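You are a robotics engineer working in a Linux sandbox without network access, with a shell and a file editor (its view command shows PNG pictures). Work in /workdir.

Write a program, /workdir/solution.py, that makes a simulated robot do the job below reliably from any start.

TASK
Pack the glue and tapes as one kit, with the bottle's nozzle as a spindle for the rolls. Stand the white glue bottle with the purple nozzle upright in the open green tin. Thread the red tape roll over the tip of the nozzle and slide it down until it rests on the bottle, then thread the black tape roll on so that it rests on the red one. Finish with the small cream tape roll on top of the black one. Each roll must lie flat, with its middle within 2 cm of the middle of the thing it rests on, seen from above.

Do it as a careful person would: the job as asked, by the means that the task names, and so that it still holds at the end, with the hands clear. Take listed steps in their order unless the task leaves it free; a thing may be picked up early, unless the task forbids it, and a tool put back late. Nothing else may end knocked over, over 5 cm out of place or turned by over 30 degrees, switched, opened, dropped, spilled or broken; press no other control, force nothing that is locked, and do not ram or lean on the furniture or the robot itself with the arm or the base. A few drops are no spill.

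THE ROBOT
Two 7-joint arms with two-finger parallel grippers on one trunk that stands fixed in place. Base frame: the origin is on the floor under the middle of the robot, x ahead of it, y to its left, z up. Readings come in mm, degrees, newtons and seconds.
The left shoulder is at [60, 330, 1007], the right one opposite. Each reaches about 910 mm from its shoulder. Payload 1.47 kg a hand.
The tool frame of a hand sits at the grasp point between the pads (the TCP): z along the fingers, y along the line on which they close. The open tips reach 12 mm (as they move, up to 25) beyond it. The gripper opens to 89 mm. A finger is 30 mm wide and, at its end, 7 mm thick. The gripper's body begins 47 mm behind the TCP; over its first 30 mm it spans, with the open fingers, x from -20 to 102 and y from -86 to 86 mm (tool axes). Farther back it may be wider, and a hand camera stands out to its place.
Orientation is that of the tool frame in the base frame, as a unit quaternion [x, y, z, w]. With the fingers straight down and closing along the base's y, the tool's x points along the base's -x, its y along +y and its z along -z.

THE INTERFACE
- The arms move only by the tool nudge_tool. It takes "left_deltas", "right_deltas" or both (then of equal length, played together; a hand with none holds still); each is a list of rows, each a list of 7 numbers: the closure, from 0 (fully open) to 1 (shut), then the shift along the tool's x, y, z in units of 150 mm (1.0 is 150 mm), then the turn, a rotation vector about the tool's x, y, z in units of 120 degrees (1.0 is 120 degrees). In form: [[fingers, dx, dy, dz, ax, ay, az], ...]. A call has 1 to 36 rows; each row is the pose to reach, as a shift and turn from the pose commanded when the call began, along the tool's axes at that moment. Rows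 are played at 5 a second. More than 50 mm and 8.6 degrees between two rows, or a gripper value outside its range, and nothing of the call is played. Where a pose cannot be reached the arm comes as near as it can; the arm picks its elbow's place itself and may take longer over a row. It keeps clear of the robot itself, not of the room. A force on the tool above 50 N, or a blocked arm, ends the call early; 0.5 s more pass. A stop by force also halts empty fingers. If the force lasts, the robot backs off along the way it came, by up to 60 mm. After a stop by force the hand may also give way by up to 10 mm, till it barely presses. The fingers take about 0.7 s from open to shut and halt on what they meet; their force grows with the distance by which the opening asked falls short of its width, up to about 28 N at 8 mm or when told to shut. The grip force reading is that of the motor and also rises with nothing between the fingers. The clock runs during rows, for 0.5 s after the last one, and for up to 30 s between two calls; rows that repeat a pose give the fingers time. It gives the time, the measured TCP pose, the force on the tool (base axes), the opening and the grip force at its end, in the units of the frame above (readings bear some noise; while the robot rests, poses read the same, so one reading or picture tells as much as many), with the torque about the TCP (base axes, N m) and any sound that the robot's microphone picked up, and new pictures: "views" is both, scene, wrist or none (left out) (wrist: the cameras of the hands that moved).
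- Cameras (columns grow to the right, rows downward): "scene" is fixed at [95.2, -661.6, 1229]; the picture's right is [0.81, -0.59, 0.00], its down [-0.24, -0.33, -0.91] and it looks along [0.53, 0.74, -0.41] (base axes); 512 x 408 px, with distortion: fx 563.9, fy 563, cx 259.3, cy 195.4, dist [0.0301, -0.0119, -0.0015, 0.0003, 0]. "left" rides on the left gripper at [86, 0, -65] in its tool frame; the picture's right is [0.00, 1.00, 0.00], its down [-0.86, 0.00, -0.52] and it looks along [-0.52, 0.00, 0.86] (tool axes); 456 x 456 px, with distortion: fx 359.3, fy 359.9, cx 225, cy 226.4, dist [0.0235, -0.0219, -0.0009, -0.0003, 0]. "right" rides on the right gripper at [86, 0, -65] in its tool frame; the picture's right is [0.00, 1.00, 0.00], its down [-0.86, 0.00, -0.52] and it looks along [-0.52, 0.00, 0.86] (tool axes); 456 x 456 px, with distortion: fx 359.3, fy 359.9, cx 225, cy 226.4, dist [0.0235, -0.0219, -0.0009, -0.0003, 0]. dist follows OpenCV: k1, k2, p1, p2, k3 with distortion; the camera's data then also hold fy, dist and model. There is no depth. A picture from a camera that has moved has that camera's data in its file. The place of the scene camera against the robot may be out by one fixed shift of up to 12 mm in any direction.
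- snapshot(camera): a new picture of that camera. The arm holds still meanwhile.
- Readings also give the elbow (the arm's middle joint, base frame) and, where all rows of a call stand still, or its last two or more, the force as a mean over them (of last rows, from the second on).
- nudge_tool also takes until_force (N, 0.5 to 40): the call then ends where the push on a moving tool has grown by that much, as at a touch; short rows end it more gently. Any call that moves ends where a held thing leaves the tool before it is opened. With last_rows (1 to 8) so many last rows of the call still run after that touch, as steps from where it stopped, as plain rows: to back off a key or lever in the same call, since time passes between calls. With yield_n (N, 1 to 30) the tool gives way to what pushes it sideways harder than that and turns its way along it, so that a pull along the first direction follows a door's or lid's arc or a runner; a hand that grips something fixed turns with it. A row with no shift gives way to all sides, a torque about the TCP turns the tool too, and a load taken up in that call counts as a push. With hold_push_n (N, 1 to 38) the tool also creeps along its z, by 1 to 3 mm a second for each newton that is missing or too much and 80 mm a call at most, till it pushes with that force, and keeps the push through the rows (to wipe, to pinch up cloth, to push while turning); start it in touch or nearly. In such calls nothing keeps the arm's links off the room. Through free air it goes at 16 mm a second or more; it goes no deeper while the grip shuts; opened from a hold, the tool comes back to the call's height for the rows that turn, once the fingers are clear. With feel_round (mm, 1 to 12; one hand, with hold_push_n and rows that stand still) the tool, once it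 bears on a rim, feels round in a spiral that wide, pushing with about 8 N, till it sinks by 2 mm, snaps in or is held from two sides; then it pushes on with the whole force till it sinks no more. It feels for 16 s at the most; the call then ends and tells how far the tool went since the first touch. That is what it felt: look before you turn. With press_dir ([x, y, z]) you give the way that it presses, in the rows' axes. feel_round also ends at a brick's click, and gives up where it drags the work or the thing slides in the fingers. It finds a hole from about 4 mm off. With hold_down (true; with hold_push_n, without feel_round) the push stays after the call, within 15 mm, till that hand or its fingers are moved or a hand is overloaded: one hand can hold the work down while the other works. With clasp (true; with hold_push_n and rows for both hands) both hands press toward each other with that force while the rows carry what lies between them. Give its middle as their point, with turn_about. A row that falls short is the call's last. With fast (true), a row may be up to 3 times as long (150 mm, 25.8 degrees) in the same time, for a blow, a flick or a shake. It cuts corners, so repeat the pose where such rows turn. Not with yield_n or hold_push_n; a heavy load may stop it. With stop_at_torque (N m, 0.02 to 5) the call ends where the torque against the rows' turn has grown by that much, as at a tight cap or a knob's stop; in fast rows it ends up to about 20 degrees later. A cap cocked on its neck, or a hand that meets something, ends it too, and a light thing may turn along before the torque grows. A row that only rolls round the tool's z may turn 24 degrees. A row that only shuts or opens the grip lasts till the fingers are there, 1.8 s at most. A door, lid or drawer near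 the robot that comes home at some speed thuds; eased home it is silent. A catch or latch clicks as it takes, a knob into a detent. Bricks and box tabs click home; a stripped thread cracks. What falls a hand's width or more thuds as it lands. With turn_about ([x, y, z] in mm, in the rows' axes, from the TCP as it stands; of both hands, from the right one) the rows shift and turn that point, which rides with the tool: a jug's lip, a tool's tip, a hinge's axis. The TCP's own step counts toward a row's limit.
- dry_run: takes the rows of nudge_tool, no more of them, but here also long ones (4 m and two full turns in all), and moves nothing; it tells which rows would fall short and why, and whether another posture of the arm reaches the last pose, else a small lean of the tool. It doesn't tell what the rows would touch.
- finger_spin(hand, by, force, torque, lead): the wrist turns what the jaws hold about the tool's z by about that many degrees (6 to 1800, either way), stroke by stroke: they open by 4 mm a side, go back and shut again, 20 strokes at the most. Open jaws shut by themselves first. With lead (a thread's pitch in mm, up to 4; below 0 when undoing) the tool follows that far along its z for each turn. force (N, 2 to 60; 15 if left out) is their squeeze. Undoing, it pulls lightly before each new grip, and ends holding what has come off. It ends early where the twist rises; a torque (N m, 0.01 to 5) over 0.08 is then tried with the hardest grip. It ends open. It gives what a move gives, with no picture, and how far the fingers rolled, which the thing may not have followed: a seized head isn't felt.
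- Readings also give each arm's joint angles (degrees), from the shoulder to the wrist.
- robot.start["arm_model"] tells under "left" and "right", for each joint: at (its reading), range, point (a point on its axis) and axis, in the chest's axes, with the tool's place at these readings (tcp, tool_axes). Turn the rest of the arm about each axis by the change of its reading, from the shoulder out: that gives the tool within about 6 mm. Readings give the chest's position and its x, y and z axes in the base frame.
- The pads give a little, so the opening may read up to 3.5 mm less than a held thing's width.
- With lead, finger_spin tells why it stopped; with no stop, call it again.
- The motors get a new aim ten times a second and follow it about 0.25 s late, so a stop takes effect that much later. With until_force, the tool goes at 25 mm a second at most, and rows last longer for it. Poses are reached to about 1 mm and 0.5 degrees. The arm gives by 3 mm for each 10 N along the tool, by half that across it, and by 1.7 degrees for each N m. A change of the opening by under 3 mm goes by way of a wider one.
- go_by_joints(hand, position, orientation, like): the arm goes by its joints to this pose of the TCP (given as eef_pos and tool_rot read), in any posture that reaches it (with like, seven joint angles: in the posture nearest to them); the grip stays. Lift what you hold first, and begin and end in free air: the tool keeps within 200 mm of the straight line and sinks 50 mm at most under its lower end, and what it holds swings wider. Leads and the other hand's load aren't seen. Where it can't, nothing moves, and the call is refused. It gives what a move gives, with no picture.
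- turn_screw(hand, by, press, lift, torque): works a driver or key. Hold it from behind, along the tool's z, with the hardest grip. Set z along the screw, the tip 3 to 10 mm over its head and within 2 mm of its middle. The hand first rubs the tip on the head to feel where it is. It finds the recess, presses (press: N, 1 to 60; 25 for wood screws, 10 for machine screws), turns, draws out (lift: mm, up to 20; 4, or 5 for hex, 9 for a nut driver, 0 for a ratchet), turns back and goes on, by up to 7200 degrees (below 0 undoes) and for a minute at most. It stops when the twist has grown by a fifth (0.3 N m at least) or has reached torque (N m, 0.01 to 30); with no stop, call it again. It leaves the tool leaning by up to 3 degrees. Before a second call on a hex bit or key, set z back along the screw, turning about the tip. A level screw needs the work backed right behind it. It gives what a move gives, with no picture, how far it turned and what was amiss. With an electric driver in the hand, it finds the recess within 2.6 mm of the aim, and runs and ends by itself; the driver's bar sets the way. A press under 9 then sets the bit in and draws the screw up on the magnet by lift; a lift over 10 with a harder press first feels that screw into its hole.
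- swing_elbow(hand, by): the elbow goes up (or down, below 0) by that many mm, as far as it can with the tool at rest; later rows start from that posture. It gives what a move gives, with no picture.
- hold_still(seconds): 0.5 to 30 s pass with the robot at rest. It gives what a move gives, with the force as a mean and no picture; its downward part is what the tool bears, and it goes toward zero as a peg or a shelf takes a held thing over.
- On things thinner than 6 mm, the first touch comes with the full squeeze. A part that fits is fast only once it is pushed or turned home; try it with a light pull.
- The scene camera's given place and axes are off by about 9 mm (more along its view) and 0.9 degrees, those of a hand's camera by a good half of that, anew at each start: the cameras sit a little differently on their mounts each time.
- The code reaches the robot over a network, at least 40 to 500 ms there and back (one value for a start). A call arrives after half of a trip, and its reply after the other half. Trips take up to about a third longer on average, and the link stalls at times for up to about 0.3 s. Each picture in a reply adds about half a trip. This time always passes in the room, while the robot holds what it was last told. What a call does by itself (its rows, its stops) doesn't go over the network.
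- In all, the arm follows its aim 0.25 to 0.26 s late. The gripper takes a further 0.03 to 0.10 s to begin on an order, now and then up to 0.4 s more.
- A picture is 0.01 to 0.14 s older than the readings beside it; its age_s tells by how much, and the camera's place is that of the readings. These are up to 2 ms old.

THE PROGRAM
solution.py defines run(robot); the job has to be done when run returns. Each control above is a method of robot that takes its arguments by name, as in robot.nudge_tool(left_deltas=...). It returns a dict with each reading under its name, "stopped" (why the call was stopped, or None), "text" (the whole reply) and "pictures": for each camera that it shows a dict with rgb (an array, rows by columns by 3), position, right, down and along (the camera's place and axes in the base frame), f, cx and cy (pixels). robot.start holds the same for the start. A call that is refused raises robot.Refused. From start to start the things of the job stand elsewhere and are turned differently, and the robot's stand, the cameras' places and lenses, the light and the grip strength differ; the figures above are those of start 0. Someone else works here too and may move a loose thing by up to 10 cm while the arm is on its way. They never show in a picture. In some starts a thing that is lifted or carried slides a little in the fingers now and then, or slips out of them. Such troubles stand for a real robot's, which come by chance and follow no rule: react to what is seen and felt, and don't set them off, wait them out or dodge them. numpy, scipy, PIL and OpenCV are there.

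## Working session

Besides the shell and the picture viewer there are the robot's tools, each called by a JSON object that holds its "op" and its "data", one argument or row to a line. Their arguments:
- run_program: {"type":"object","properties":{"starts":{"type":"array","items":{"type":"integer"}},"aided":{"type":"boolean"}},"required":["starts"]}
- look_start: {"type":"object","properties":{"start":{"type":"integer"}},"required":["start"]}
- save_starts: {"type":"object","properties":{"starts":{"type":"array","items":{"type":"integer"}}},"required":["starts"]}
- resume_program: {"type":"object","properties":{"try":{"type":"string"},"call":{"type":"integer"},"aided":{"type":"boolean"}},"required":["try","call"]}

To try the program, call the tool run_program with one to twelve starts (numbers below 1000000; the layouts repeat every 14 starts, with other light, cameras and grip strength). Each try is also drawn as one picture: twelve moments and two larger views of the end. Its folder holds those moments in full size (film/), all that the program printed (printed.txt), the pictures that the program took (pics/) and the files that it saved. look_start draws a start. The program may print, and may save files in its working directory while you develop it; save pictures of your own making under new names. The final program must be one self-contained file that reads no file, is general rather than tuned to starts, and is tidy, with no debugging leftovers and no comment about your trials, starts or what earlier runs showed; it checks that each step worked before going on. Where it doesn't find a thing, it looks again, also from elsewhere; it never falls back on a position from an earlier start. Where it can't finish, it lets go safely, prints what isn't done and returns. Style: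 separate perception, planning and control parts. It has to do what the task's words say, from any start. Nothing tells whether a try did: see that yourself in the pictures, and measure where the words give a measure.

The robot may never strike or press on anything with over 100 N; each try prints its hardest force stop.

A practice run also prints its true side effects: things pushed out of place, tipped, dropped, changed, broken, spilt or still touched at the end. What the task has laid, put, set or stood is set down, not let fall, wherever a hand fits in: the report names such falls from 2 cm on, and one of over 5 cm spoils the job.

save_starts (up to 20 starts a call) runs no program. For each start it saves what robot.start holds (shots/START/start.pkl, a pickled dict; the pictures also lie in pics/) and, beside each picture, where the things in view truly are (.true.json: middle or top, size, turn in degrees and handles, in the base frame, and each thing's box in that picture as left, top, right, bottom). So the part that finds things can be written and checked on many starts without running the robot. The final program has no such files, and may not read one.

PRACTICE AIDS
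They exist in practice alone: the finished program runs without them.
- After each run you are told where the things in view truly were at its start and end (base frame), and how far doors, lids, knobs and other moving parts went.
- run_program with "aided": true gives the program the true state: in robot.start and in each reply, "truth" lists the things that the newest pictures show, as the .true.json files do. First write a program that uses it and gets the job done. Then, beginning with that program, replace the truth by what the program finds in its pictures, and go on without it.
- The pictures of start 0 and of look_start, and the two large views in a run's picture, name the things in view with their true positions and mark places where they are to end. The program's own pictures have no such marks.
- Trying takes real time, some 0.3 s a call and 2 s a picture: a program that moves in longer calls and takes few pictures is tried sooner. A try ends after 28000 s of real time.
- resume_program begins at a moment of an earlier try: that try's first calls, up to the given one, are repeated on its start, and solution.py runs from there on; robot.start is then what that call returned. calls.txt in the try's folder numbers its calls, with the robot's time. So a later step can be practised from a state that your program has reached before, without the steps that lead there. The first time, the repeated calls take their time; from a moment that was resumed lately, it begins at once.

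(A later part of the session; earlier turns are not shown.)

```bash
cd /workdir && ls && cat build.sh && wc -l src/* && cat src/a_head.py src/b_perception.py
```

```text
build.sh
crop.py
dev
montage.py
pics
runs
shots
solution.py
src
src_v1
src_v2
start0
viz
#!/bin/bash
cd /workdir
cat src/a_head.py src/b_perception.py src/b2_calib.py src/c_planning.py src/d_control.py src/e_job.py > solution.py
if [ -n "$1" ]; then cat dev/wrap.py >> solution.py; else sed -i '/# DEV$/d' solution.py; fi
if [ -n "$2" ]; then echo "$2" >> solution.py; cat dev/$1.py >> solution.py; fi
python -c "import ast;ast.parse(open('solution.py').read())" && wc -l solution.py
   87 src/a_head.py
   35 src/b2_calib.py
  497 src/b_perception.py
  285 src/c_planning.py
  100 src/d_control.py
  557 src/e_job.py
 1561 total
"""Stand the glue bottle in the tin and stack the three tape rolls on its nozzle.

The file has four parts: perception (pictures to poses), planning (poses to grasps),
control (grasps to arm motion) and the job, which does the steps in order and checks each.
Lengths are in mm and angles in degrees; positions are in the robot's base frame.
"""
from contextlib import suppress
from dataclasses import dataclass
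from itertools import combinations, product

import cv2
import numpy as np
from scipy.ndimage import gaussian_filter1d, map_coordinates
from scipy.optimize import least_squares
from scipy.spatial.transform import Rotation

UP = np.array([0.0, 0.0, 1.0])
HANDS = ("left", "right")
BENCH_HEIGHT = 750.0                    # nominal; measured anew with the hand cameras
WORK_AREA = ((280.0, 1000.0), (-700.0, 700.0))


@dataclass(frozen=True)
class RollType:
    radius: float
    height: float
    hole: float                         # radius of the hole
    ring: float                         # outer radius of the pale ring on its face
    edges: tuple                        # the ring's clear edges: radius, sign of the step outward


ROLLS = {"red": RollType(30.5, 19.0, 17.0, 20.5, ((20.5, -1),)),
         "black": RollType(30.5, 19.0, 17.0, 20.5, ((20.5, -1),)),
         "cream": RollType(21.5, 21.0, 13.2, 21.5, ((21.5, -1), (13.2, 1)))}

TIN_HALF = np.array([85.0, 65.0])
TIN_HEIGHT, TIN_FLOOR, TIN_CORNER = 50.0, 4.0, 8.0

BOTTLE_HEIGHT, BOTTLE_WIDTH = 140.0, 53.0
CAP_RADIUS, CAP_TOP = 14.5, 112.0
CAP_PROFILE = ((97.5, 14.2), (CAP_TOP, CAP_RADIUS), (114.5, 7.6), (139.0, 3.5))     # height, radius
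CAP_AREA = 800.0                        # of its outline, about the same from all sides
SEAT_HEIGHT = 82.0                      # where a big roll's hole meets the bottle's shoulder


def unit(v):
    return v / np.linalg.norm(v, axis=-1, keepdims=True)


def flat(heading):
    """The level unit vector at this heading."""
    return np.array([np.cos(np.radians(heading)), np.sin(np.radians(heading)), 0.0])


def heading_of(v):
    return float(np.degrees(np.arctan2(v[1], v[0])))


def wrap(angle):
    return (angle + 180.0) % 360.0 - 180.0


def lean_between(axis, other):
    return float(np.degrees(np.arccos(np.clip(axis @ other, -1.0, 1.0))))


def lean_of(axis):
    return lean_between(axis, UP)


def frame_round(axis):
    """Three orthonormal columns of which the last is the given axis."""
    first = unit(np.cross([0.0, 1.0, 0.0] if abs(axis[1]) < 0.9 else UP, axis))
    return np.column_stack([first, np.cross(axis, first), axis])


def gap(a, b):
    """The distance between two points, seen from above."""
    return float(np.hypot(a[0] - b[0], a[1] - b[1]))


def rectangle_distance(x, y, half, corner):
    """Signed distance to a centred rectangle with round corners."""
    dx, dy = np.abs(x) - half[0] + corner, np.abs(y) - half[1] + corner
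    return (np.hypot(np.maximum(dx, 0), np.maximum(dy, 0))
            + np.minimum(np.maximum(dx, dy), 0) - corner)


# ======================================================================================
# Perception
# ======================================================================================

CAMERA_PLACE = np.array([86.0, 0.0, -65.0])        # in the tool frame, nominal


@dataclass
class Sighting:
    """A round feature: the middle of a roll's upper face, or of the cap's top."""
    point: np.ndarray
    axis: np.ndarray
    support: float                      # the share of its outline that fits the model


@dataclass
class Tin:
    centre: np.ndarray                  # x, y
    yaw: float

    def distance(self, points):
        """Signed level distance of points to the tin's outer wall."""
        along, across = flat(self.yaw)[:2], flat(self.yaw + 90)[:2]
        offset = np.asarray(points)[..., :2] - self.centre
        return rectangle_distance(offset @ along, offset @ across, TIN_HALF, TIN_CORNER)


class View:
    """One picture with its camera's lens and pose; mount corrects the reported pose."""

    def __init__(self, picture, mount=None):
        self.rgb = np.asarray(picture["rgb"], np.float32)
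        self.focal = float(picture["f"])
        self.lens = np.array([[self.focal, 0, picture["cx"]],
                              [0, picture.get("fy", self.focal), picture["cy"]], [0, 0, 1]])
        self.dist = np.array(picture.get("dist", np.zeros(5)), float)
        axes = np.column_stack([picture["right"], picture["down"], picture["along"]])
        self.reported = (np.array(picture["position"], float),
                         Rotation.from_matrix(axes).as_matrix())
        self.remount(mount)

    def remount(self, mount):
        self.origin, self.axes = self.reported if mount is None else mounted(*self.reported, mount)
        self.doubt = 14.0 if mount is None else 6.0         # how far heights may be out from close by

    def project(self, points):
        """Pixel coordinates of points; those far outside the picture get -1."""
        local = (np.asarray(points, float) - self.origin) @ self.axes
        depth = np.maximum(local[..., 2], 1e-3)
        x, y = local[..., 0] / depth, local[..., 1] / depth
        k1, k2, p1, p2, k3 = self.dist
        r2 = x * x + y * y
        gain = 1 + r2 * (k1 + r2 * (k2 + r2 * k3))
        u = self.lens[0, 0] * (x * gain + 2 * p1 * x * y + p2 * (r2 + 2 * x * x))
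        v = self.lens[1, 1] * (y * gain + 2 * p2 * x * y + p1 * (r2 + 2 * y * y))
        return np.where((r2 < 1.5)[..., None], np.stack([u, v], -1) + self.lens[:2, 2], -1.0)

    def rays(self, pixels):
        pixels = np.asarray(pixels, float).reshape(-1, 1, 2)
        ideal = cv2.undistortPoints(pixels, self.lens, self.dist).reshape(-1, 2)
        return unit(np.column_stack([ideal, np.ones(len(ideal))]) @ self.axes.T)

    def inside(self, pixels, margin=1.0):
        size = np.array(self.rgb.shape[1::-1]) - 1
        return np.all((pixels >= margin) & (pixels <= size - margin), axis=-1)

    def pixel_values(self, image, pixels):
        """A one-channel image's values at pixel coordinates; NaN outside the picture."""
        values = map_coordinates(image, [pixels[..., 1], pixels[..., 0]], order=1)
        return np.where(self.inside(pixels), values, np.nan)

    def sample(self, image, points):
        """A one-channel image's values at points in space."""
        return self.pixel_values(image, self.project(points))

    def at_height(self, point, height):
        """Where the line of sight through a point crosses a level plane."""
        ray = point - self.origin
        return self.origin + ray * (height - self.origin[2]) / ray[..., 2:]

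    def range_to(self, point):
        return float(np.linalg.norm(point - self.origin))

    def from_above(self, image, height, step):
        """An image resampled on a level grid over the work area: grid, values, validity."""
        rays = self.rays(np.array([[0, 0], [0, 1], [1, 0], [1, 1]]) * self.rgb.shape[1::-1])
        corners = self.origin + rays * (self.origin[2] - height) / np.maximum(-rays[:, 2:], 0.01)
        xs, ys = (np.arange(np.clip(seen.min(), low, high - 60), np.clip(seen.max(), low + 60, high) + 60, step)
                  for seen, (low, high) in zip(corners.T, WORK_AREA))
        grid = np.stack(np.meshgrid(xs, ys, [height], indexing="ij"), -1)[:, :, 0]
        pixels = self.project(grid).astype(np.float32)
        values = cv2.remap(image, pixels, None, cv2.INTER_LINEAR, borderMode=cv2.BORDER_REPLICATE)
        return grid, values, self.inside(pixels)


def mounted(origin, axes, mount):
    """A camera pose with a shift and a turn (radians) along its own axes applied."""
    return origin + axes @ mount[:3], axes @ Rotation.from_rotvec(mount[3:]).as_matrix()


def blobs(mask, least):
    """The connected parts of a mask with at least so many pixels, largest first."""
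    count, labels, stats, _ = cv2.connectedComponentsWithStats(mask.astype(np.uint8))
    order = sorted(range(1, count), key=lambda i: -stats[i, cv2.CC_STAT_AREA])
    return [labels == i for i in order[:6] if stats[i, cv2.CC_STAT_AREA] >= least]


def outline(mask):
    contours, _ = cv2.findContours(mask.astype(np.uint8), cv2.RETR_EXTERNAL, cv2.CHAIN_APPROX_NONE)
    return max(contours, key=len)[:, 0].astype(float)


def steepest_fall(profiles):
    """For each row, the fractional index and the size of its steepest fall."""
    usable = ~np.isnan(profiles).any(axis=1)
    fall = -gaussian_filter1d(np.nan_to_num(profiles), 1.5, axis=1, order=1, mode="nearest")
    rows, peak = np.arange(len(fall)), fall[:, 1:-1].argmax(axis=1) + 1
    before, best, after = (fall[rows, peak + k] for k in (-1, 0, 1))
    usable &= (best > before) & (best >= after)
    shift = 0.5 * (after - before) / np.maximum(2 * best - before - after, 1e-6)
    return peak + np.clip(shift, -1, 1), np.where(usable, best, 0.0)


def tamed(errors, scale):
    """Errors whose squares grow only slowly past the scale, so that outliers count for little."""
    return np.sign(errors) * scale * np.sqrt(np.log1p((errors / scale) ** 2))


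def swung(axis, swing):
    """An axis swung aside by two small angles (radians)."""
    return unit(frame_round(axis) @ np.array([swing[0], swing[1], 1.0]))


def fit_round(misfit, guess, give, scales):
    """The point and swing (five numbers) of a round thing that leave the least misfit (pixels),
    with a swing of about give degrees expected; outliers are cut back scale by scale."""
    for scale in scales:
        guess = least_squares(lambda x: np.r_[tamed(misfit(x), scale), 0.4 * x[3:] / np.radians(give)],
                              guess, x_scale=[1, 1, 1, 0.02, 0.02], max_nfev=20, ftol=1e-4).x
    return guess


# --- tape rolls -----------------------------------------------------------------------

SPOKES = 72


def spokes(axis, count=SPOKES):
    angles = np.linspace(0, 2 * np.pi, count, endpoint=False)
    return np.column_stack([np.cos(angles), np.sin(angles)]) @ frame_round(axis)[:, :2].T


def paleness(view, name):
    """The image in which a roll's pale ring stands out most."""
    return view.rgb.min(axis=-1) if name == "cream" else view.rgb[..., 1]


def ring_edges(view, name, point, axis, span):
    """Lines of sight to the edges of a roll's pale ring within span of where they should be,
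    with each one's nominal radius and the number of its spoke."""
    lines, offsets, found = spokes(axis), np.linspace(-span, span, 33), []
    for radius, sign in ROLLS[name].edges:
        profiles = view.sample(paleness(view, name), point + lines[:, None] * (radius + offsets)[:, None])
        index, strength = steepest_fall(-sign * profiles)
        edge = point + lines * (radius + np.interp(index, np.arange(len(offsets)), offsets))[:, None]
        clear = np.flatnonzero(strength > max(0.15 * np.percentile(strength, 75), 0.15))
        found.append((unit(edge[clear] - view.origin), np.full(len(clear), radius), clear))
    return [np.concatenate(part) for part in zip(*found)]


def fit_roll(view, name, point, axis=UP, give=0.5):
    """Fit a roll's pale ring near a guess; its axis may swing by about give degrees."""
    swing = np.zeros(2)
    for span in (4.0, 2.5, 1.5):
        pixel = view.range_to(point) / view.focal
        rays, radii, numbers = ring_edges(view, name, point, swung(axis, swing), max(span, 2.5 * pixel))
        if len(rays) < SPOKES / 3:
            return None

        def misfit(x):
            normal = swung(axis, x[3:])
            hits = view.origin + rays * ((x[:3] - view.origin) @ normal / (rays @ normal))[:, None]
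            return (np.linalg.norm(hits - x[:3], axis=1) - radii) / pixel

        best = fit_round(misfit, np.r_[point, swing], give, (1.5, 0.5))
        point, swing = best[:3], best[3:]
    fitting = numbers[np.abs(misfit(best)) < 0.8]
    support = len(set(fitting)) / SPOKES
    if support < 0.68 or len(fitting) < 0.55 * SPOKES * len(ROLLS[name].edges):
        return None
    return Sighting(point, swung(axis, swing), support)


def roll_colour(view, sighting, kind):
    """Which roll a fitted ring belongs to, by the bands inside and outside it."""
    lines = spokes(sighting.axis)

    def band(radius, channel=1):
        return view.sample(view.rgb[..., channel], sighting.point + lines * radius) + 6.0

    def ratio(a, b, share=50):
        values = (a / b)[~np.isnan(a / b)]
        return np.percentile(values, share) if len(values) else np.nan

    ring = band(kind.ring - 1.5)
    if not ratio(band(9.0), ring, 30) < 0.75:
        return None
    if ratio(band(15.8), ring, 25) > 0.78:
        return "cream" if ratio(band(17.5, 2), band(17.5, 0)) > 0.72 else None
    if not ratio(band(kind.ring - 1.5, 2), band(kind.ring - 1.5, 0)) < 0.98:
        return None
    redness = ratio(band(25.0, 0), band(25.0))
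    if redness > 1.3:
        return "red"
    return "black" if ratio(band(25.0), ring) < 0.8 else None


def find_roll(view, name, floor, give=0.5):
    """Find a roll that lies at about this height, flat to about give degrees."""
    kind, step = ROLLS[name], 1.5
    height = floor + kind.height
    image = np.log(cv2.GaussianBlur(paleness(view, name), (0, 0), 0.7) + 10.0)
    grid, plan, valid = view.from_above(image, height, step)
    radius = np.hypot(*np.mgrid[-19:20, -19:20]) * step
    bands = ((kind.hole, kind.ring), (kind.ring + 2.5, kind.ring + 7), (kind.hole - 7, kind.hole - 2))
    ring, outer, inner = (cv2.filter2D(plan, -1, (m / m.sum()).astype(np.float32))
                          for m in ((radius >= low) & (radius <= high) for low, high in bands))
    score = np.where(valid, np.minimum(ring - outer, ring - inner), 0).astype(np.float32)
    peaks = np.argwhere((score > 0.1) & (score == cv2.dilate(score, np.ones((15, 15)))))
    for i, j in sorted(peaks, key=lambda p: -score[p[0], p[1]])[:6]:
        sighting = fit_roll(view, name, grid[i, j], give=give)
        if (sighting and abs(sighting.point[2] - height) < view.doubt + 0.03 * view.range_to(sighting.point)
                and roll_colour(view, sighting, kind) == name):
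            return sighting
    return None


def ellipses(view, image):
    """The elliptic outlines in an image: for each, the line of sight to its middle, its angular
    radius, and the two axes that a circle with this outline may have."""
    for level in np.geomspace(20, 240, 12):
        contours, _ = cv2.findContours((image > level).astype(np.uint8), cv2.RETR_LIST, cv2.CHAIN_APPROX_NONE)
        for contour in (contour for contour in contours if 45 < len(contour) < 600):
            rays = view.rays(contour)
            frame = frame_round(unit(rays.mean(axis=0)))
            points = view.focal * (rays @ frame[:, :2]) / (rays @ frame[:, 2:])
            centre, size, angle = cv2.fitEllipse(points.astype(np.float32))
            radii, axes = np.array(size) / 2, np.column_stack([flat(angle)[:2], flat(angle + 90)[:2]])
            if not 0.25 * radii[1] < radii[0] <= radii[1]:
                continue
            errors = (np.linalg.norm((points - centre) @ axes / radii, axis=1) - 1) * radii[0]
            if np.percentile(np.abs(errors), 80) < 0.6 + 0.02 * radii[0]:
                middle, squash = unit(frame @ np.r_[centre, view.focal]), radii[0] / radii[1]
                aside = np.sqrt(1 - squash ** 2) * frame[:, :2] @ axes[:, 0]
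                yield middle, radii[1] / view.focal, [unit(side * aside - squash * middle) for side in (1, -1)]


def roll_poses(view, name):
    """The poses that a roll may have in a picture, whichever way it lies."""
    tried = []
    for middle, size, axes in ellipses(view, cv2.GaussianBlur(paleness(view, name), (0, 0), 0.7)):
        for radius, _ in ROLLS[name].edges:
            point = view.origin + middle * radius / size
            for axis in axes:
                known = any(np.linalg.norm(point - old.point) < 0.06 * view.range_to(point)
                            and lean_between(axis, old.axis) < 12 for old in tried)
                if known or not -30 < point[2] - BENCH_HEIGHT < BOTTLE_HEIGHT + 40:
                    continue
                seen = fit_roll(view, name, point, axis, give=30.0)
                tried += [seen] if seen else []
                if seen and roll_colour(view, seen, ROLLS[name]) == name:
                    yield seen


# --- glue bottle ----------------------------------------------------------------------

def purpleness(view):
    """How far blue exceeds green in each pixel, whatever its brightness; and where it is purple."""
    red, green, blue = np.moveaxis(cv2.GaussianBlur(view.rgb, (0, 0), 0.7) + 6.0, -1, 0)
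    level = np.log(blue / green)
    return level, (level > 0.35) & (np.log(red / green) > 0.2 * level) & (red < 1.15 * blue)


def cap_distance(origin, rays, point, axis):
    """How far lines of sight pass outside the cap and nozzle (below 0: through them)."""
    heights, radii = np.transpose(CAP_PROFILE)
    nearest = origin - point + rays * (rays @ (point - origin))[:, None]
    runs = np.linspace(-30, 30, 151)
    along = (nearest @ axis)[:, None] + (rays @ axis)[:, None] * runs
    across = np.sqrt(np.abs(np.sum(nearest ** 2, axis=1)[:, None] + runs ** 2 - along ** 2))
    height = along + CAP_TOP
    past_ends = np.maximum(heights[0] - height, height - heights[-1])
    return np.maximum(across - np.interp(height, heights, radii), past_ends).min(axis=1)


def cap_edges(view, level, point, axis, span):
    """Lines of sight to the purple's edge within span (pixels) of the cap's outline in this pose."""
    rings = [view.project(point + axis * (height - CAP_TOP) + radius * spokes(axis)) for height, radius in CAP_PROFILE]
    shape = np.zeros(2 * np.array(level.shape), np.uint8)
    for pair in zip(rings, rings[1:]):
        cv2.fillConvexPoly(shape, cv2.convexHull(np.round(2 * np.vstack(pair)).astype(np.int32)), 1)
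    if shape.sum() < 200:
        return np.empty((0, 3))
    line = gaussian_filter1d(outline(shape) / 2, 3.0, axis=0, mode="wrap")
    picks = np.linspace(0, len(line), SPOKES, endpoint=False).astype(int)
    pixels, outward = line[picks], unit(line[picks] - line[picks - 2])[:, ::-1] * [-1, 1]
    offsets = np.linspace(-span, span, 33)
    probes = pixels[:, None] + outward[:, None] * offsets[:, None]
    index, strength = steepest_fall(view.pixel_values(level, probes))
    edge = pixels + outward * np.interp(index, np.arange(len(offsets)), offsets)[:, None]
    clear = strength > max(0.2 * np.percentile(strength, 75), 0.02 * span / 16)
    return view.rays(edge[clear]) if clear.any() else np.empty((0, 3))


def cap_misfit(view, rays, axis):
    """The misfit (pixels) of lines of sight to the cap's outline, as fit_round takes it."""
    return lambda x: cap_distance(view.origin, rays, x[:3], swung(axis, x[3:])) * view.focal / view.range_to(x[:3])


def fit_cap(view, level, point, axis, give, spans=(6.0, 3.5)):
    """Fit the cap to the purple's edges near a guess; its axis may swing by about give degrees."""
    fit = np.r_[point, 0, 0]
    for span in spans:
        rays = cap_edges(view, level, fit[:3], swung(axis, fit[3:]), span)
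        if len(rays) < SPOKES / 3:
            return None
        misfit = cap_misfit(view, rays, axis)
        fit = fit_round(misfit, fit, give, (span / 4,))
    slack = max(1.25, 0.5 * view.focal / view.range_to(fit[:3]))
    return Sighting(fit[:3], swung(axis, fit[3:]), np.sum(np.abs(misfit(fit)) < slack) / SPOKES)


def purple_patches(view, purple):
    """For each purple patch in full view: its area, and lines of sight to its middle and outline."""
    for patch in blobs(cv2.morphologyEx(purple.astype(np.uint8), cv2.MORPH_OPEN, np.ones((3, 3))), 60):
        pixels = outline(patch)
        if view.inside(pixels, 2).mean() > 0.85:
            middle = view.rays(np.argwhere(patch).mean(axis=0)[::-1])[0]
            yield patch.sum(), middle, view.rays(pixels[::1 + len(pixels) // 100])


def find_cap(view, floor):
    """Find the cap of the bottle where that stands upright at about this height."""
    height, best = floor + CAP_TOP, None
    level, purple = purpleness(view)
    for _, middle, rays in purple_patches(view, purple):
        if middle[2] > -0.2:
            continue
        guess = view.at_height(view.origin + middle, height - 3)
        rough = fit_round(cap_misfit(view, rays, UP), np.r_[guess, 0, 0], 0.5, (5.0, 1.5))
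        seen = fit_cap(view, level, rough[:3], UP, 0.5)
        if (seen and abs(seen.point[2] - height) < view.doubt + 0.08 * view.range_to(guess)
                and seen.support > (best.support if best else 0.6)):
            best = seen
    return best


def cap_poses(view):
    """The poses that the cap may have in a picture, whichever way the bottle lies."""
    level, purple = purpleness(view)
    for area, middle, rays in purple_patches(view, purple):
        point = view.origin + middle * view.focal * np.sqrt(CAP_AREA / area)
        if point[2] < BENCH_HEIGHT - 100:
            continue
        toward_tip = unit(rays[np.argmin(rays @ middle)] - middle)
        for lean in np.radians([20, 60, 110]):
            axis = unit(np.sin(lean) * toward_tip - np.cos(lean) * middle)
            rough = fit_round(cap_misfit(view, rays, axis), np.r_[point, 0, 0], 30.0, (5.0, 1.5))
            seen = fit_cap(view, level, rough[:3], swung(axis, rough[3:]), 30.0)
            if seen and seen.support > 0.7:
                yield seen


def refind_cap(view, point, axis):
    """Fit a cap that may have shifted or tipped a little from this pose."""
    level, best = purpleness(view)[0], None
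    for swing in [(0, 0), *np.radians(10) * spokes(UP, 6)[:, :2]]:
        seen = fit_cap(view, level, point, swung(axis, swing), 15.0, spans=(16.0, 10.0, 6.0, 3.5))
        if seen and seen.support > 0.93:
            return seen
        if seen and seen.support > (best.support if best else 0.78):
            best = seen
    return best


def nozzle_at(view, point):
    """Whether something purple shows close to where a point of the nozzle should be."""
    points = point + np.linspace(1, 6, 6)[:, None, None] * spokes(UP, 16)
    return bool(np.sum(view.sample(purpleness(view)[1].astype(np.float32), points) > 0.5) >= 6)


def refind_roll(view, name, point, axis):
    """Fit the ring of a roll that may have shifted or tipped a little from this pose."""
    best = None
    for shift in np.vstack([np.zeros(3), 5 * spokes(axis, 6), 10 * spokes(axis, 10)]):
        sighting = fit_roll(view, name, point + shift, axis, give=15.0)
        if sighting and sighting.support > 0.9:
            return sighting
        if sighting and sighting.support > (best.support if best else 0.78):
            best = sighting
    return best


def find(view, name, floor, give=0.5):
    """Find the bottle's cap or a roll, standing on a level at about this height."""
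    return find_cap(view, floor) if name == "bottle" else find_roll(view, name, floor, give)


def poses_of(view, name):
    """The poses that a picture allows for the bottle's cap or a roll that may lie any way."""
    return list(cap_poses(view) if name == "bottle" else roll_poses(view, name))


def agreed_pose(sightings):
    """The pose on which most views agree, from (view, sighting) pairs; None if no two do."""
    def agreeing(one):
        return list({view: other for view, other in sorted(sightings, key=lambda pair: pair[1].support)
                     if np.linalg.norm(other.point - one.point) < 25 and lean_between(other.axis, one.axis) < 20}.items())

    def crossing(run):                  # each view is trusted across its line of sight, hardly along it
        points = [seen.point + run * seen.axis for _, seen in group]
        rays = [unit(point - view.origin) for point, (view, _) in zip(points, group)]
        weights = [np.eye(3) - 0.97 * np.outer(ray, ray) for ray in rays]
        return np.linalg.solve(sum(weights), sum(weight @ point for weight, point in zip(weights, points)))

    group = max((agreeing(one) for _, one in sightings), key=lambda group: sum(seen.support for _, seen in group), default=[])
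    if len(group) < 2:
        return None
    return Sighting(crossing(0.0), unit(crossing(25.0) - crossing(0.0)), min(seen.support for _, seen in group))


# --- tin ------------------------------------------------------------------------------

def green_mask(view):
    """Where a picture is green, judged against the grey of the bench and its own fullest green."""
    rgb = cv2.GaussianBlur(view.rgb, (0, 0), 1.0) + 4.0
    shares = rgb / rgb[..., 1:2]
    grey = (shares.min(axis=-1) > 0.88) & (shares.max(axis=-1) < 1.3) & (shares[..., 2] > 0.97)
    if grey.mean() > 0.05:
        shares = shares / np.sqrt(np.median(shares[grey], axis=0))
    lack_of_red, lack_of_blue = 1 - shares[..., 0], 1 - shares[..., 2]
    full = (lack_of_red > 0.07) & (lack_of_blue > 0.14)
    least = max(0.07, 0.42 * np.median(lack_of_blue[full])) if full.sum() > 500 else 0.14
    mask = (lack_of_red > 0.055) & (lack_of_blue > least)
    return cv2.morphologyEx(mask.astype(np.uint8), cv2.MORPH_OPEN, np.ones((3, 3)))


def hull_edge(view, patch):
    """The pixels of a patch's outline that lie on its convex hull, the picture's border apart."""
    pixels = outline(patch)
    hull = cv2.convexHull(pixels.astype(np.float32))
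    depth = np.array([cv2.pointPolygonTest(hull, tuple(pixel), True) for pixel in pixels])
    return pixels[(depth < 2.5) & view.inside(pixels, 3)]


def find_tin(view, bench):
    """Fit the tin's silhouette to a green patch that shows at least three of its sides."""
    green = green_mask(view)
    for patch in blobs(cv2.morphologyEx(green, cv2.MORPH_CLOSE, np.ones((9, 9))), 1500)[:2]:
        pixels = hull_edge(view, patch)
        if len(pixels) < 100:
            continue
        rays = view.rays(pixels[::len(pixels) // 100])
        if rays[:, 2].max() > -0.1:
            continue
        hits = np.stack([view.at_height(view.origin + rays, bench + z) for z in np.linspace(2, TIN_HEIGHT, 7)])

        def misfit(x):                  # x[3] allows for a blurred or misjudged size
            return np.r_[Tin(x[:2], x[2]).distance(hits).min(axis=0) - 4 * np.tanh(x[3] / 4), 0.3 * x[3]]

        fit = min((least_squares(misfit, [*guess, 0.0], loss="cauchy", f_scale=1.5, max_nfev=20)
                   for guess in tin_guesses(hits[-1, :, :2])), key=lambda fit: fit.cost)
        tin, on_edge = Tin(fit.x[:2], float(fit.x[2])), np.abs(fit.fun[:-1]) < 2.5
        outward = -fit.jac[:-1][on_edge, :2]
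        sides = sum(np.sum(outward @ flat(tin.yaw + turn)[:2] > 0.97 * np.linalg.norm(outward, axis=1)) >= 6
                    for turn in (0, 90, 180, 270))
        middle = np.r_[tin.centre, bench + TIN_HEIGHT]
        probes = middle + np.array([45, 60, 75, 90])[:, None, None] * spokes(UP, 36)
        inside = view.sample(green.astype(np.float32), probes[tin.distance(probes) < -3])
        if view.inside(view.project(middle), 70) and np.mean(inside > 0.5) > 0.3 and sides >= 3 and on_edge.mean() > 0.65 and np.mean(fit.fun > 6) < 0.05:
            return tin
    return None


def tin_guesses(points):
    """Poses of the tin that share a corner with the box round some points on its rim."""
    hull = cv2.convexHull(points.astype(np.float32))[:, 0]
    sides = np.roll(hull, -1, axis=0) - hull
    angles, lengths = np.arctan2(sides[:, 1], sides[:, 0]), np.linalg.norm(sides, axis=1)
    yaw = np.degrees(np.angle(np.sum(lengths ** 2 * np.exp(4j * angles)))) / 4
    for turn in (yaw, yaw + 90):
        axes = np.column_stack([flat(turn)[:2], flat(turn + 90)[:2]])
        low, high = (points @ axes).min(axis=0) + TIN_HALF, (points @ axes).max(axis=0) - TIN_HALF
        for along in (low[0], high[0]):
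            for across in (low[1], high[1]):
                yield [*(axes @ [along, across]), turn]
```

```bash
cd /workdir && cat src/b2_calib.py src/c_planning.py src/d_control.py
```

```text
# --- the hand cameras' mounts ---------------------------------------------------------

MOUNT_SPREAD = np.r_[3.5, 3.5, 5.0, np.radians([0.4, 0.4, 0.4])]


def feature_height(name):
    """The height of a thing's sighted feature over the surface that it stands on."""
    return CAP_TOP if name == "bottle" else ROLLS[name].height


def calibrate(records, bench):
    """Find a camera's mount and the bench's height from (view, name, point) records
    of things at rest on the bench. Gives these and each record's misfit."""
    names = sorted({name for _, name, _ in records})
    bearings = [unit(point - view.origin) @ view.axes for view, _, point in records]

    def misfits(x):
        errors = []
        for (view, name, _), bearing in zip(records, bearings):
            at = 7 + 2 * names.index(name)
            origin, axes = mounted(*view.reported, x[:6])
            offset = (np.r_[x[at:at + 2], x[6] + feature_height(name)] - origin) @ axes
            errors.append(offset - bearing * (offset @ bearing))
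        return np.array(errors)

    def residuals(x):
        return np.r_[misfits(x).ravel() / 0.5, x[:6] / MOUNT_SPREAD / 2, (x[6] - bench) / 4]

    places = [np.median([p[:2] for _, n, p in records if n == name], axis=0) for name in names]
    start = np.r_[np.zeros(6), bench, np.concatenate(places)]
    scale = np.r_[MOUNT_SPREAD, np.full(len(start) - 6, 3.0)]
    fit = least_squares(residuals, start, loss="soft_l1", f_scale=2.0, x_scale=scale)
    return fit.x[:6], float(fit.x[6]), np.linalg.norm(misfits(fit.x), axis=1)


# ======================================================================================
# Planning
# ======================================================================================

OPEN_WIDTH = 89.0
CAMERA_PITCH = 31.2                     # between the camera's axis and the fingers
SURVEY_HEIGHT, TRAVEL_HEIGHT = 320.0, 250.0         # of a hand over the bench
CLEAR_HEIGHT = 190.0                                # where the fingers pass over the nozzle
CARRY_HEIGHT = 160.0                                # where a roll's underside does
SURVEY_SPOTS = ((620, 255, 0, 30), (560, 40, -20, 35), (720, 330, 0, 35), (520, 400, 20, 20),
                (700, 120, -15, 35), (470, 170, 0, 20))     # x, y, heading, tilt of the left hand
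ORBIT_VIEWS = ((215, 0, 45, 0, 20), (215, 60, 42, 0, 20), (215, 60, 10, 0, -12), (215, 0, 10, 0, -12),
               (215, -60, 10, 0, -12), (215, -60, 42, 0, 20))
REVIEW_VIEWS = ((215, 0, 15, 0, -4), (215, 25, 15, 0, -4), (215, -25, 15, 0, -4))
CALIBRATION_VIEWS = ((290, 0, 25, 0, 10), (200, -40, 30, 14, 0), (200, 0, 10, -12, -5),
                     (200, 40, 30, -14, 8), (200, 0, 42, 10, -12))       # arguments of viewpoint


@dataclass
class Pose:
    position: np.ndarray
    axes: np.ndarray                    # the tool's x, y and z as columns

    def shifted(self, shift):
        return Pose(self.position + shift, self.axes)

    def raised(self, height):
        return self.shifted(UP * height)

    def at_height(self, height):
        return self.raised(height - self.position[2])

    def turned(self, turn, about):
        """This pose after a rotation (a matrix) about a point."""
        return Pose(about + turn @ (self.position - about), turn @ self.axes)

    def angle_to(self, other):
        return float(np.degrees(Rotation.from_matrix(self.axes.T @ other.axes).magnitude()))

    def to_base(self, points):
        return self.position + points @ self.axes.T

    def to_tool(self, points):
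        return (points - self.position) @ self.axes


def tool_axes(heading, tilt):
    """Fingers down and leaning by tilt toward the heading, with the camera on that side."""
    cos, sin = np.cos(np.radians(tilt)), np.sin(np.radians(tilt))
    x, z = cos * flat(heading) + sin * UP, sin * flat(heading) - cos * UP
    return np.column_stack([x, np.cross(z, x), z])


def turn_about(axis, angle):
    """The matrix of a rotation by an angle (radians) about a unit axis."""
    cross = np.array([[0, -axis[2], axis[1]], [axis[2], 0, -axis[0]], [-axis[1], axis[0], 0]])
    return np.eye(3) + np.sin(angle) * cross + (1 - np.cos(angle)) * cross @ cross


def turn_onto(start, end):
    """The matrix of the least rotation that takes one unit vector to another."""
    axis = np.cross(start, end)
    sine = np.linalg.norm(axis)
    return turn_about(axis / max(sine, 1e-9), np.arctan2(sine, start @ end))


class Kinematics:
    """An arm's joint chain, for telling which poses it reaches at ease."""

    def __init__(self, start, hand):
        model = start["arm_model"][hand]
        chest, chest_axes = np.array(start["chest position"]), np.array(start["chest axes"])
        self.side = 1.0 if hand == "left" else -1.0
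        self.zero, self.limits = np.array(model["at"]), np.array(model["range"])
        self.points = chest + np.array(model["point"]) @ chest_axes
        self.axes = unit(np.array(model["axis"]) @ chest_axes)
        self.tool = Pose(chest + np.array(model["tcp"]) @ chest_axes,
                         (np.array(model["tool_axes"]) @ chest_axes).T)
        self.shoulder = self.points[0]

    def bearing(self, point):
        return heading_of(np.asarray(point)[:2] - self.shoulder[:2])

    def forward(self, joints):
        """The tool's pose and its Jacobian."""
        turn, shift, points, axes = np.eye(3), np.zeros(3), [], []
        for point, axis, angle in zip(self.points, self.axes, np.radians(joints - self.zero)):
            points.append(turn @ point + shift)
            axes.append(turn @ axis)
            turn = turn @ turn_about(axis, angle)
            shift = points[-1] - turn @ point
        pose = Pose(turn @ self.tool.position + shift, turn @ self.tool.axes)
        return pose, np.vstack([np.cross(axes, pose.position - np.array(points)).T / 300, np.transpose(axes)])

    def solve(self, pose):
        """Joint angles for a pose with the elbow up, or None."""
        bearing = self.bearing(pose.position)
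        roll = wrap(heading_of(pose.axes[:, 0] + pose.axes[:, 2]) - bearing)
        joints = np.array([-self.side * bearing, 20, 0, 100, 0, 50, self.side * roll], float)
        weights = np.array([1, 1, 0.15, 1, 1, 1, 1])
        for _ in range(30):
            now, jacobian = self.forward(joints)
            error = np.r_[(pose.position - now.position) / 300,
                          Rotation.from_matrix(pose.axes @ now.axes.T).as_rotvec()]
            if np.linalg.norm(error) < 0.004:
                inside = (joints > self.limits[:, 0] + 12) & (joints < self.limits[:, 1] - 12)
                return joints if inside.all() else None
            jacobian = jacobian * weights
            step = weights * (jacobian.T @ np.linalg.solve(jacobian @ jacobian.T + 0.002 * np.eye(6), error))
            joints = joints + np.degrees(step) / max(1.0, np.abs(step).max() / 0.5)
        return None

    def strain(self, pose):
        """0 for an easy pose, more near a stretched elbow or a straight wrist, inf out of reach."""
        joints = self.solve(pose)
        if joints is None or joints[3] < 38:
            return np.inf
        return max(0, 60 - joints[3]) / 20 + max(0, 20 - joints[5]) / 20 + max(0, abs(joints[4]) - 45) / 45

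    def within_reach(self, pose):
        """The pose, drawn back toward the shoulder as far as it takes to reach it; or None."""
        for back in range(0, 200, 20):
            nearer = pose.shifted(-back * flat(self.bearing(pose.position)))
            if self.strain(nearer) < np.inf:
                return nearer
        return None


# --- the hand's shape and what is in its way ------------------------------------------

def tip_reach(width):
    """How far the fingertips reach past the TCP; they swing forward as they close."""
    return np.sqrt(55.0 ** 2 - (width / 2 - 9.0) ** 2) - 30.0


def box_points(xs, ys, zs, step):
    ticks = [np.linspace(low, high, int(np.ceil(abs(high - low) / step)) + 1) for low, high in (xs, ys, zs)]
    return np.stack(np.meshgrid(*ticks), -1).reshape(-1, 3)


def hand_points(opening, width):
    """Points in the tool frame that fill the hand and the way of its fingertips as it closes
    from opening to width."""
    half, tip = opening / 2, tip_reach(width)
    finger = np.vstack([box_points((-15, 15), (width / 2, half + 7), (tip, tip), 4),
                        box_points((-15, 15), (half, half + 7), (tip - 10, tip), 7),
                        box_points((-15, 15), (half, half + 14), (tip - 42, tip - 12), 8),
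                        box_points((-10, 10), (half, half + 20), (tip - 52, tip - 42), 10),
                        box_points((-8, 8), (half + 10, half + 34), (-50, -42), 12),
                        box_points((-8, 8), (half + 20, half + 45), (-80, -58), 12)])
    return np.vstack([finger, finger * [1, -1, 1],
                      box_points((-27, 27), (-53, 53), (-100, -45), 18),
                      box_points((-40, 40), (-53, 53), (-200, -110), 23),
                      box_points((-58, -38), (-20, 20), (-120, -82), 20),
                      box_points((70, 108), (-16, 16), (-102, -62), 19),
                      box_points((-70, 45), (-55, 55), (-290, -215), 28)])


@dataclass
class Surroundings:
    """The bench, the tin, and the other things as upright posts (x, y, radius, top)."""
    bench: float
    tin: Tin
    posts: list

    def clearance(self, points):
        def beside(level, top):
            return np.hypot(np.maximum(level, 0), np.maximum(points[:, 2] - top, 0)).min()

        wall = np.abs(self.tin.distance(points) + 1.5) - 1.5
        return min([beside(wall, self.bench + TIN_HEIGHT)]
                   + [beside(np.hypot(points[:, 0] - x, points[:, 1] - y) - radius, top)
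                      for x, y, radius, top in self.posts])


# --- grasps and viewpoints ------------------------------------------------------------

@dataclass(frozen=True)
class Grasp:
    """A grip across a thing's axis; heading and tilt are as if the thing stood upright."""
    hand: str
    heading: float
    tilt: float
    height: float                       # of the fingers' ends over the thing's underside
    width: float
    opening: float

    def upright_pose(self, foot, heading):
        """The tool's pose where the thing stands with its underside's middle at foot."""
        axes = tool_axes(heading, self.tilt)
        pad = foot + UP * (self.height + 15 * abs(axes[2, 0]) - 10 * axes[2, 2])
        return Pose(pad - axes[:, 2] * (tip_reach(self.width) - 10), axes)

    def pose(self, name, sighting):
        """The tool's pose for taking a thing where it was sighted."""
        foot = sighting.point - sighting.axis * feature_height(name)
        return self.upright_pose(foot, self.heading).turned(turn_onto(UP, sighting.axis), foot)


def grip_places(name, lean):
    """Where a thing with this lean can be gripped, best first: height and width."""
    if name in ROLLS:
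        return [(3.0, 2 * ROLLS[name].radius)]
    cap = (CAP_PROFILE[0][0] - 4.5, 2 * CAP_RADIUS + 0.8)
    return [cap, (45.0, BOTTLE_WIDTH), (25.0, BOTTLE_WIDTH)] if lean > 45 else [cap]


def clear_grasps(arm, hand, name, sighting, surroundings):
    """The grasps of one hand that touch nothing else, each with a cost for its awkwardness."""
    bearing, lean = arm.bearing(sighting.point), lean_of(sighting.axis)
    tilts = (0, *range(10, 51, 5)) if lean < 20 else range(-60, 91, 5)
    for (rank, (height, width)), spare in product(enumerate(grip_places(name, lean)), (22.0, 12.0)):
        opening = min(width + spare, OPEN_WIDTH)
        shape = hand_points(opening, width)
        for tilt, turn in product(tilts, range(0, 360, 10)):
            grasp = Grasp(hand, bearing + turn, tilt, height, width, opening)
            pose = grasp.pose(name, sighting)
            if pose.axes[2, 2] > -0.6 or abs(pose.axes[2, 1]) > 0.4:
                continue
            points = pose.to_base(shape)
            heights = np.minimum(points[:, 2] - surroundings.bench,
                                 grasp.upright_pose(np.zeros(3), 0.0).to_base(shape)[:, 2])
            if heights.min() < -1.5 or heights[shape[:, 2] < -40].min() < 12:
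                continue
            clear = surroundings.clearance(points)
            swing = abs(wrap(heading_of(pose.axes @ [1, 0, 1]) - bearing))
            if clear > 1.5:
                yield (max(0, 14 - clear) / 4 + swing / 45 + abs(tilt - 25) / 25 + (22 - spare) / 12 + rank
                       + 8 * abs(pose.axes[2, 1]) + max(0, -arm.side * sighting.point[1]) / 100), grasp


def plan_grasp(arms, name, sighting, goals, surroundings, failed):
    """The easiest clear grasp with which a thing can be lifted and brought upright to the goals
    (places of its underside); those like the failed ones come last. None if there is none."""
    options = []
    for hand, arm in arms.items():
        if gap(sighting.point, arm.shoulder) < 900:
            for cost, grasp in clear_grasps(arm, hand, name, sighting, surroundings):
                retries = sum((old.hand, old.height) == (hand, grasp.height)
                              and abs(wrap(old.heading - grasp.heading)) < 25 for old in failed)
                options.append((cost + 2 * retries, grasp))
    best, least, goal_strain = None, np.inf, {}
    for cost, grasp in sorted(options, key=lambda option: option[0]):
        if cost >= least:
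            break
        arm, pose = arms[grasp.hand], grasp.pose(name, sighting)
        key = (grasp.hand, grasp.tilt, grasp.height)
        if key not in goal_strain:
            goal_strain[key] = max(arm.strain(grasp.upright_pose(goal, arm.bearing(goal))) for goal in goals)
        cost += goal_strain[key]
        for step in (pose, pose.at_height(surroundings.bench + CLEAR_HEIGHT)):
            if cost < least:
                cost += arm.strain(step) / 2
        if cost < least:
            best, least = grasp, cost
    return best


def plan_set_down(arm, hold, spots, surroundings):
    """Spots of the bench, each with a heading, where a held thing can be set down; best first."""
    shape, rim = hand_points(hold.grasp.opening, hold.grasp.width), 34 * spokes(UP, 12)
    options = []
    for rank, spot in enumerate(spots):
        for swing in (0, 30, -30, 60, -60, 90, -90):
            heading = arm.bearing(spot) + swing
            pose = hold.pose(spot, heading)
            clear = surroundings.clearance(np.vstack([spot + rim, pose.to_base(shape)]))
            if clear > 4:
                strain = arm.strain(pose) + arm.strain(pose.at_height(surroundings.bench + TRAVEL_HEIGHT))
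                if strain < np.inf:
                    options.append((strain / 2 + abs(swing) / 45 + max(0, 30 - clear) / 8 + rank / 3, spot, heading))
                    break
    return [(spot, heading) for _, spot, heading in sorted(options, key=lambda option: option[0])]


def viewpoint(arm, target, height, swing=0.0, tilt=30.0, aside=0.0, ahead=0.0):
    """A reachable pose at this height whose camera sees the target, so many degrees
    aside and ahead of its axis; swing turns the hand from the line to the shoulder."""
    axes = tool_axes(arm.bearing(target) + swing, tilt)
    pitch = np.radians(CAMERA_PITCH - ahead)
    sight = axes @ np.array([-np.sin(pitch), np.tan(np.radians(aside)), np.cos(pitch)])
    offset = axes @ CAMERA_PLACE
    camera = target + sight * (height + offset[2] - target[2]) / sight[2]
    return arm.within_reach(Pose(np.clip(camera - offset, (330, -520, 0), (880, 520, 1300)), axes))

# ======================================================================================
# Control
# ======================================================================================

ROW_TIME, MOST_ROWS, ROW_SHIFT, ROW_TURN = 0.2, 36, 150.0, 120.0


class Setback(Exception):
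    """A step went wrong in a way that a new look and a new try may mend."""


class Failure(Exception):
    """The job cannot be finished."""


class Arm:
    """Moves one hand and keeps its commanded pose and its latest readings."""

    def __init__(self, robot, hand):
        self.robot, self.hand = robot, hand
        self.kinematics = Kinematics(robot.start, hand)
        self.readings = robot.start
        self.pose = self.measured()
        self.closure = float(np.clip(1 - self.width() / OPEN_WIDTH, 0, 1))

    def measured(self):
        return Pose(np.array(self.readings[self.hand + "_eef_pos"], float),
                    Rotation.from_quat(self.readings[self.hand + "_tool_rot"]).as_matrix())

    def width(self):
        return float(self.readings[self.hand + "_gripper_width"])

    def picture(self):
        """The picture that came with the last move, or else a new one."""
        picture = (self.readings.get("pictures") or {}).get(self.hand)
        self.readings = {**self.readings, "pictures": None}
        return picture or self.robot.snapshot(camera=self.hand)["pictures"][self.hand]

    def _settle(self, target):
        """Note where a call left the hand; tell whether it got to the target."""
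        now = self.measured()
        arrived = (not self.readings["stopped"] and now.angle_to(target) < 3
                   and np.linalg.norm(now.position - target.position) < 6)
        self.pose = target if arrived else now
        return arrived

    def _play(self, poses, look, **options):
        rows = [[self.closure, *(self.pose.to_tool(pose.position) / ROW_SHIFT),
                 *(Rotation.from_matrix(self.pose.axes.T @ pose.axes).as_rotvec(degrees=True) / ROW_TURN)]
                for pose in poses]
        self.readings = self.robot.nudge_tool(**{self.hand + "_deltas": np.array(rows).tolist()},
                                              views="wrist" if look else "none", **options)
        return self._settle(poses[-1])

    def move(self, target, speed=150.0, look=False, touch=None):
        """Go along a straight line, starting and ending gently; with touch (N), only up to
        a contact. Tells whether the hand arrived."""
        start, shift = self.pose, target.position - self.pose.position
        turn = Rotation.from_matrix(start.axes.T @ target.axes).as_rotvec()
        count = int(max(1, np.linalg.norm(shift) / (speed * ROW_TIME), np.degrees(np.linalg.norm(turn)) / 5.0) + 0.99)
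        shares = np.arange(1, count + 1) / count
        if touch is None:
            shares = shares * shares * (3 - 2 * shares)
        poses = [Pose(start.position + share * shift, start.axes @ Rotation.from_rotvec(share * turn).as_matrix())
                 for share in shares]
        options = {} if touch is None else {"until_force": touch}
        return all(self._play(poses[i:i + MOST_ROWS], look and i + MOST_ROWS >= count, **options)
                   for i in range(0, count, MOST_ROWS))

    def go(self, target, **options):
        """A move through free air that has to arrive."""
        if not self.move(target, **options):
            raise Setback(f"the {self.hand} hand did not arrive ({self.readings['stopped'] or 'out of reach'})")

    def travel(self, target):
        """Go high over the bench by the joints, which also brings the elbow up again."""
        joints = self.kinematics.solve(target)
        try:
            self.readings = self.robot.go_by_joints(
                hand=self.hand, position=target.position.tolist(),
                orientation=Rotation.from_matrix(target.axes).as_quat().tolist(),
                **({} if joints is None else {"like": joints.tolist()}))
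            if self._settle(target):
                return
        except self.robot.Refused:
            pass
        self.go(target)

    def rise(self, height, speed=120.0):
        """Go straight up to this height, if the hand is below it."""
        if self.pose.position[2] < height - 1:
            self.move(self.pose.at_height(height), speed)

    def set_opening(self, width, steps=1):
        """Bring the fingers to this opening, in so many equal steps."""
        closures = np.linspace(self.closure, 1 - width / OPEN_WIDTH, steps + 1)[1:]
        self.closure = float(closures[-1])
        rows = [[float(np.clip(closure, 0, 1))] + [0.0] * 6 for closure in closures]
        self.readings = self.robot.nudge_tool(**{self.hand + "_deltas": rows})
```

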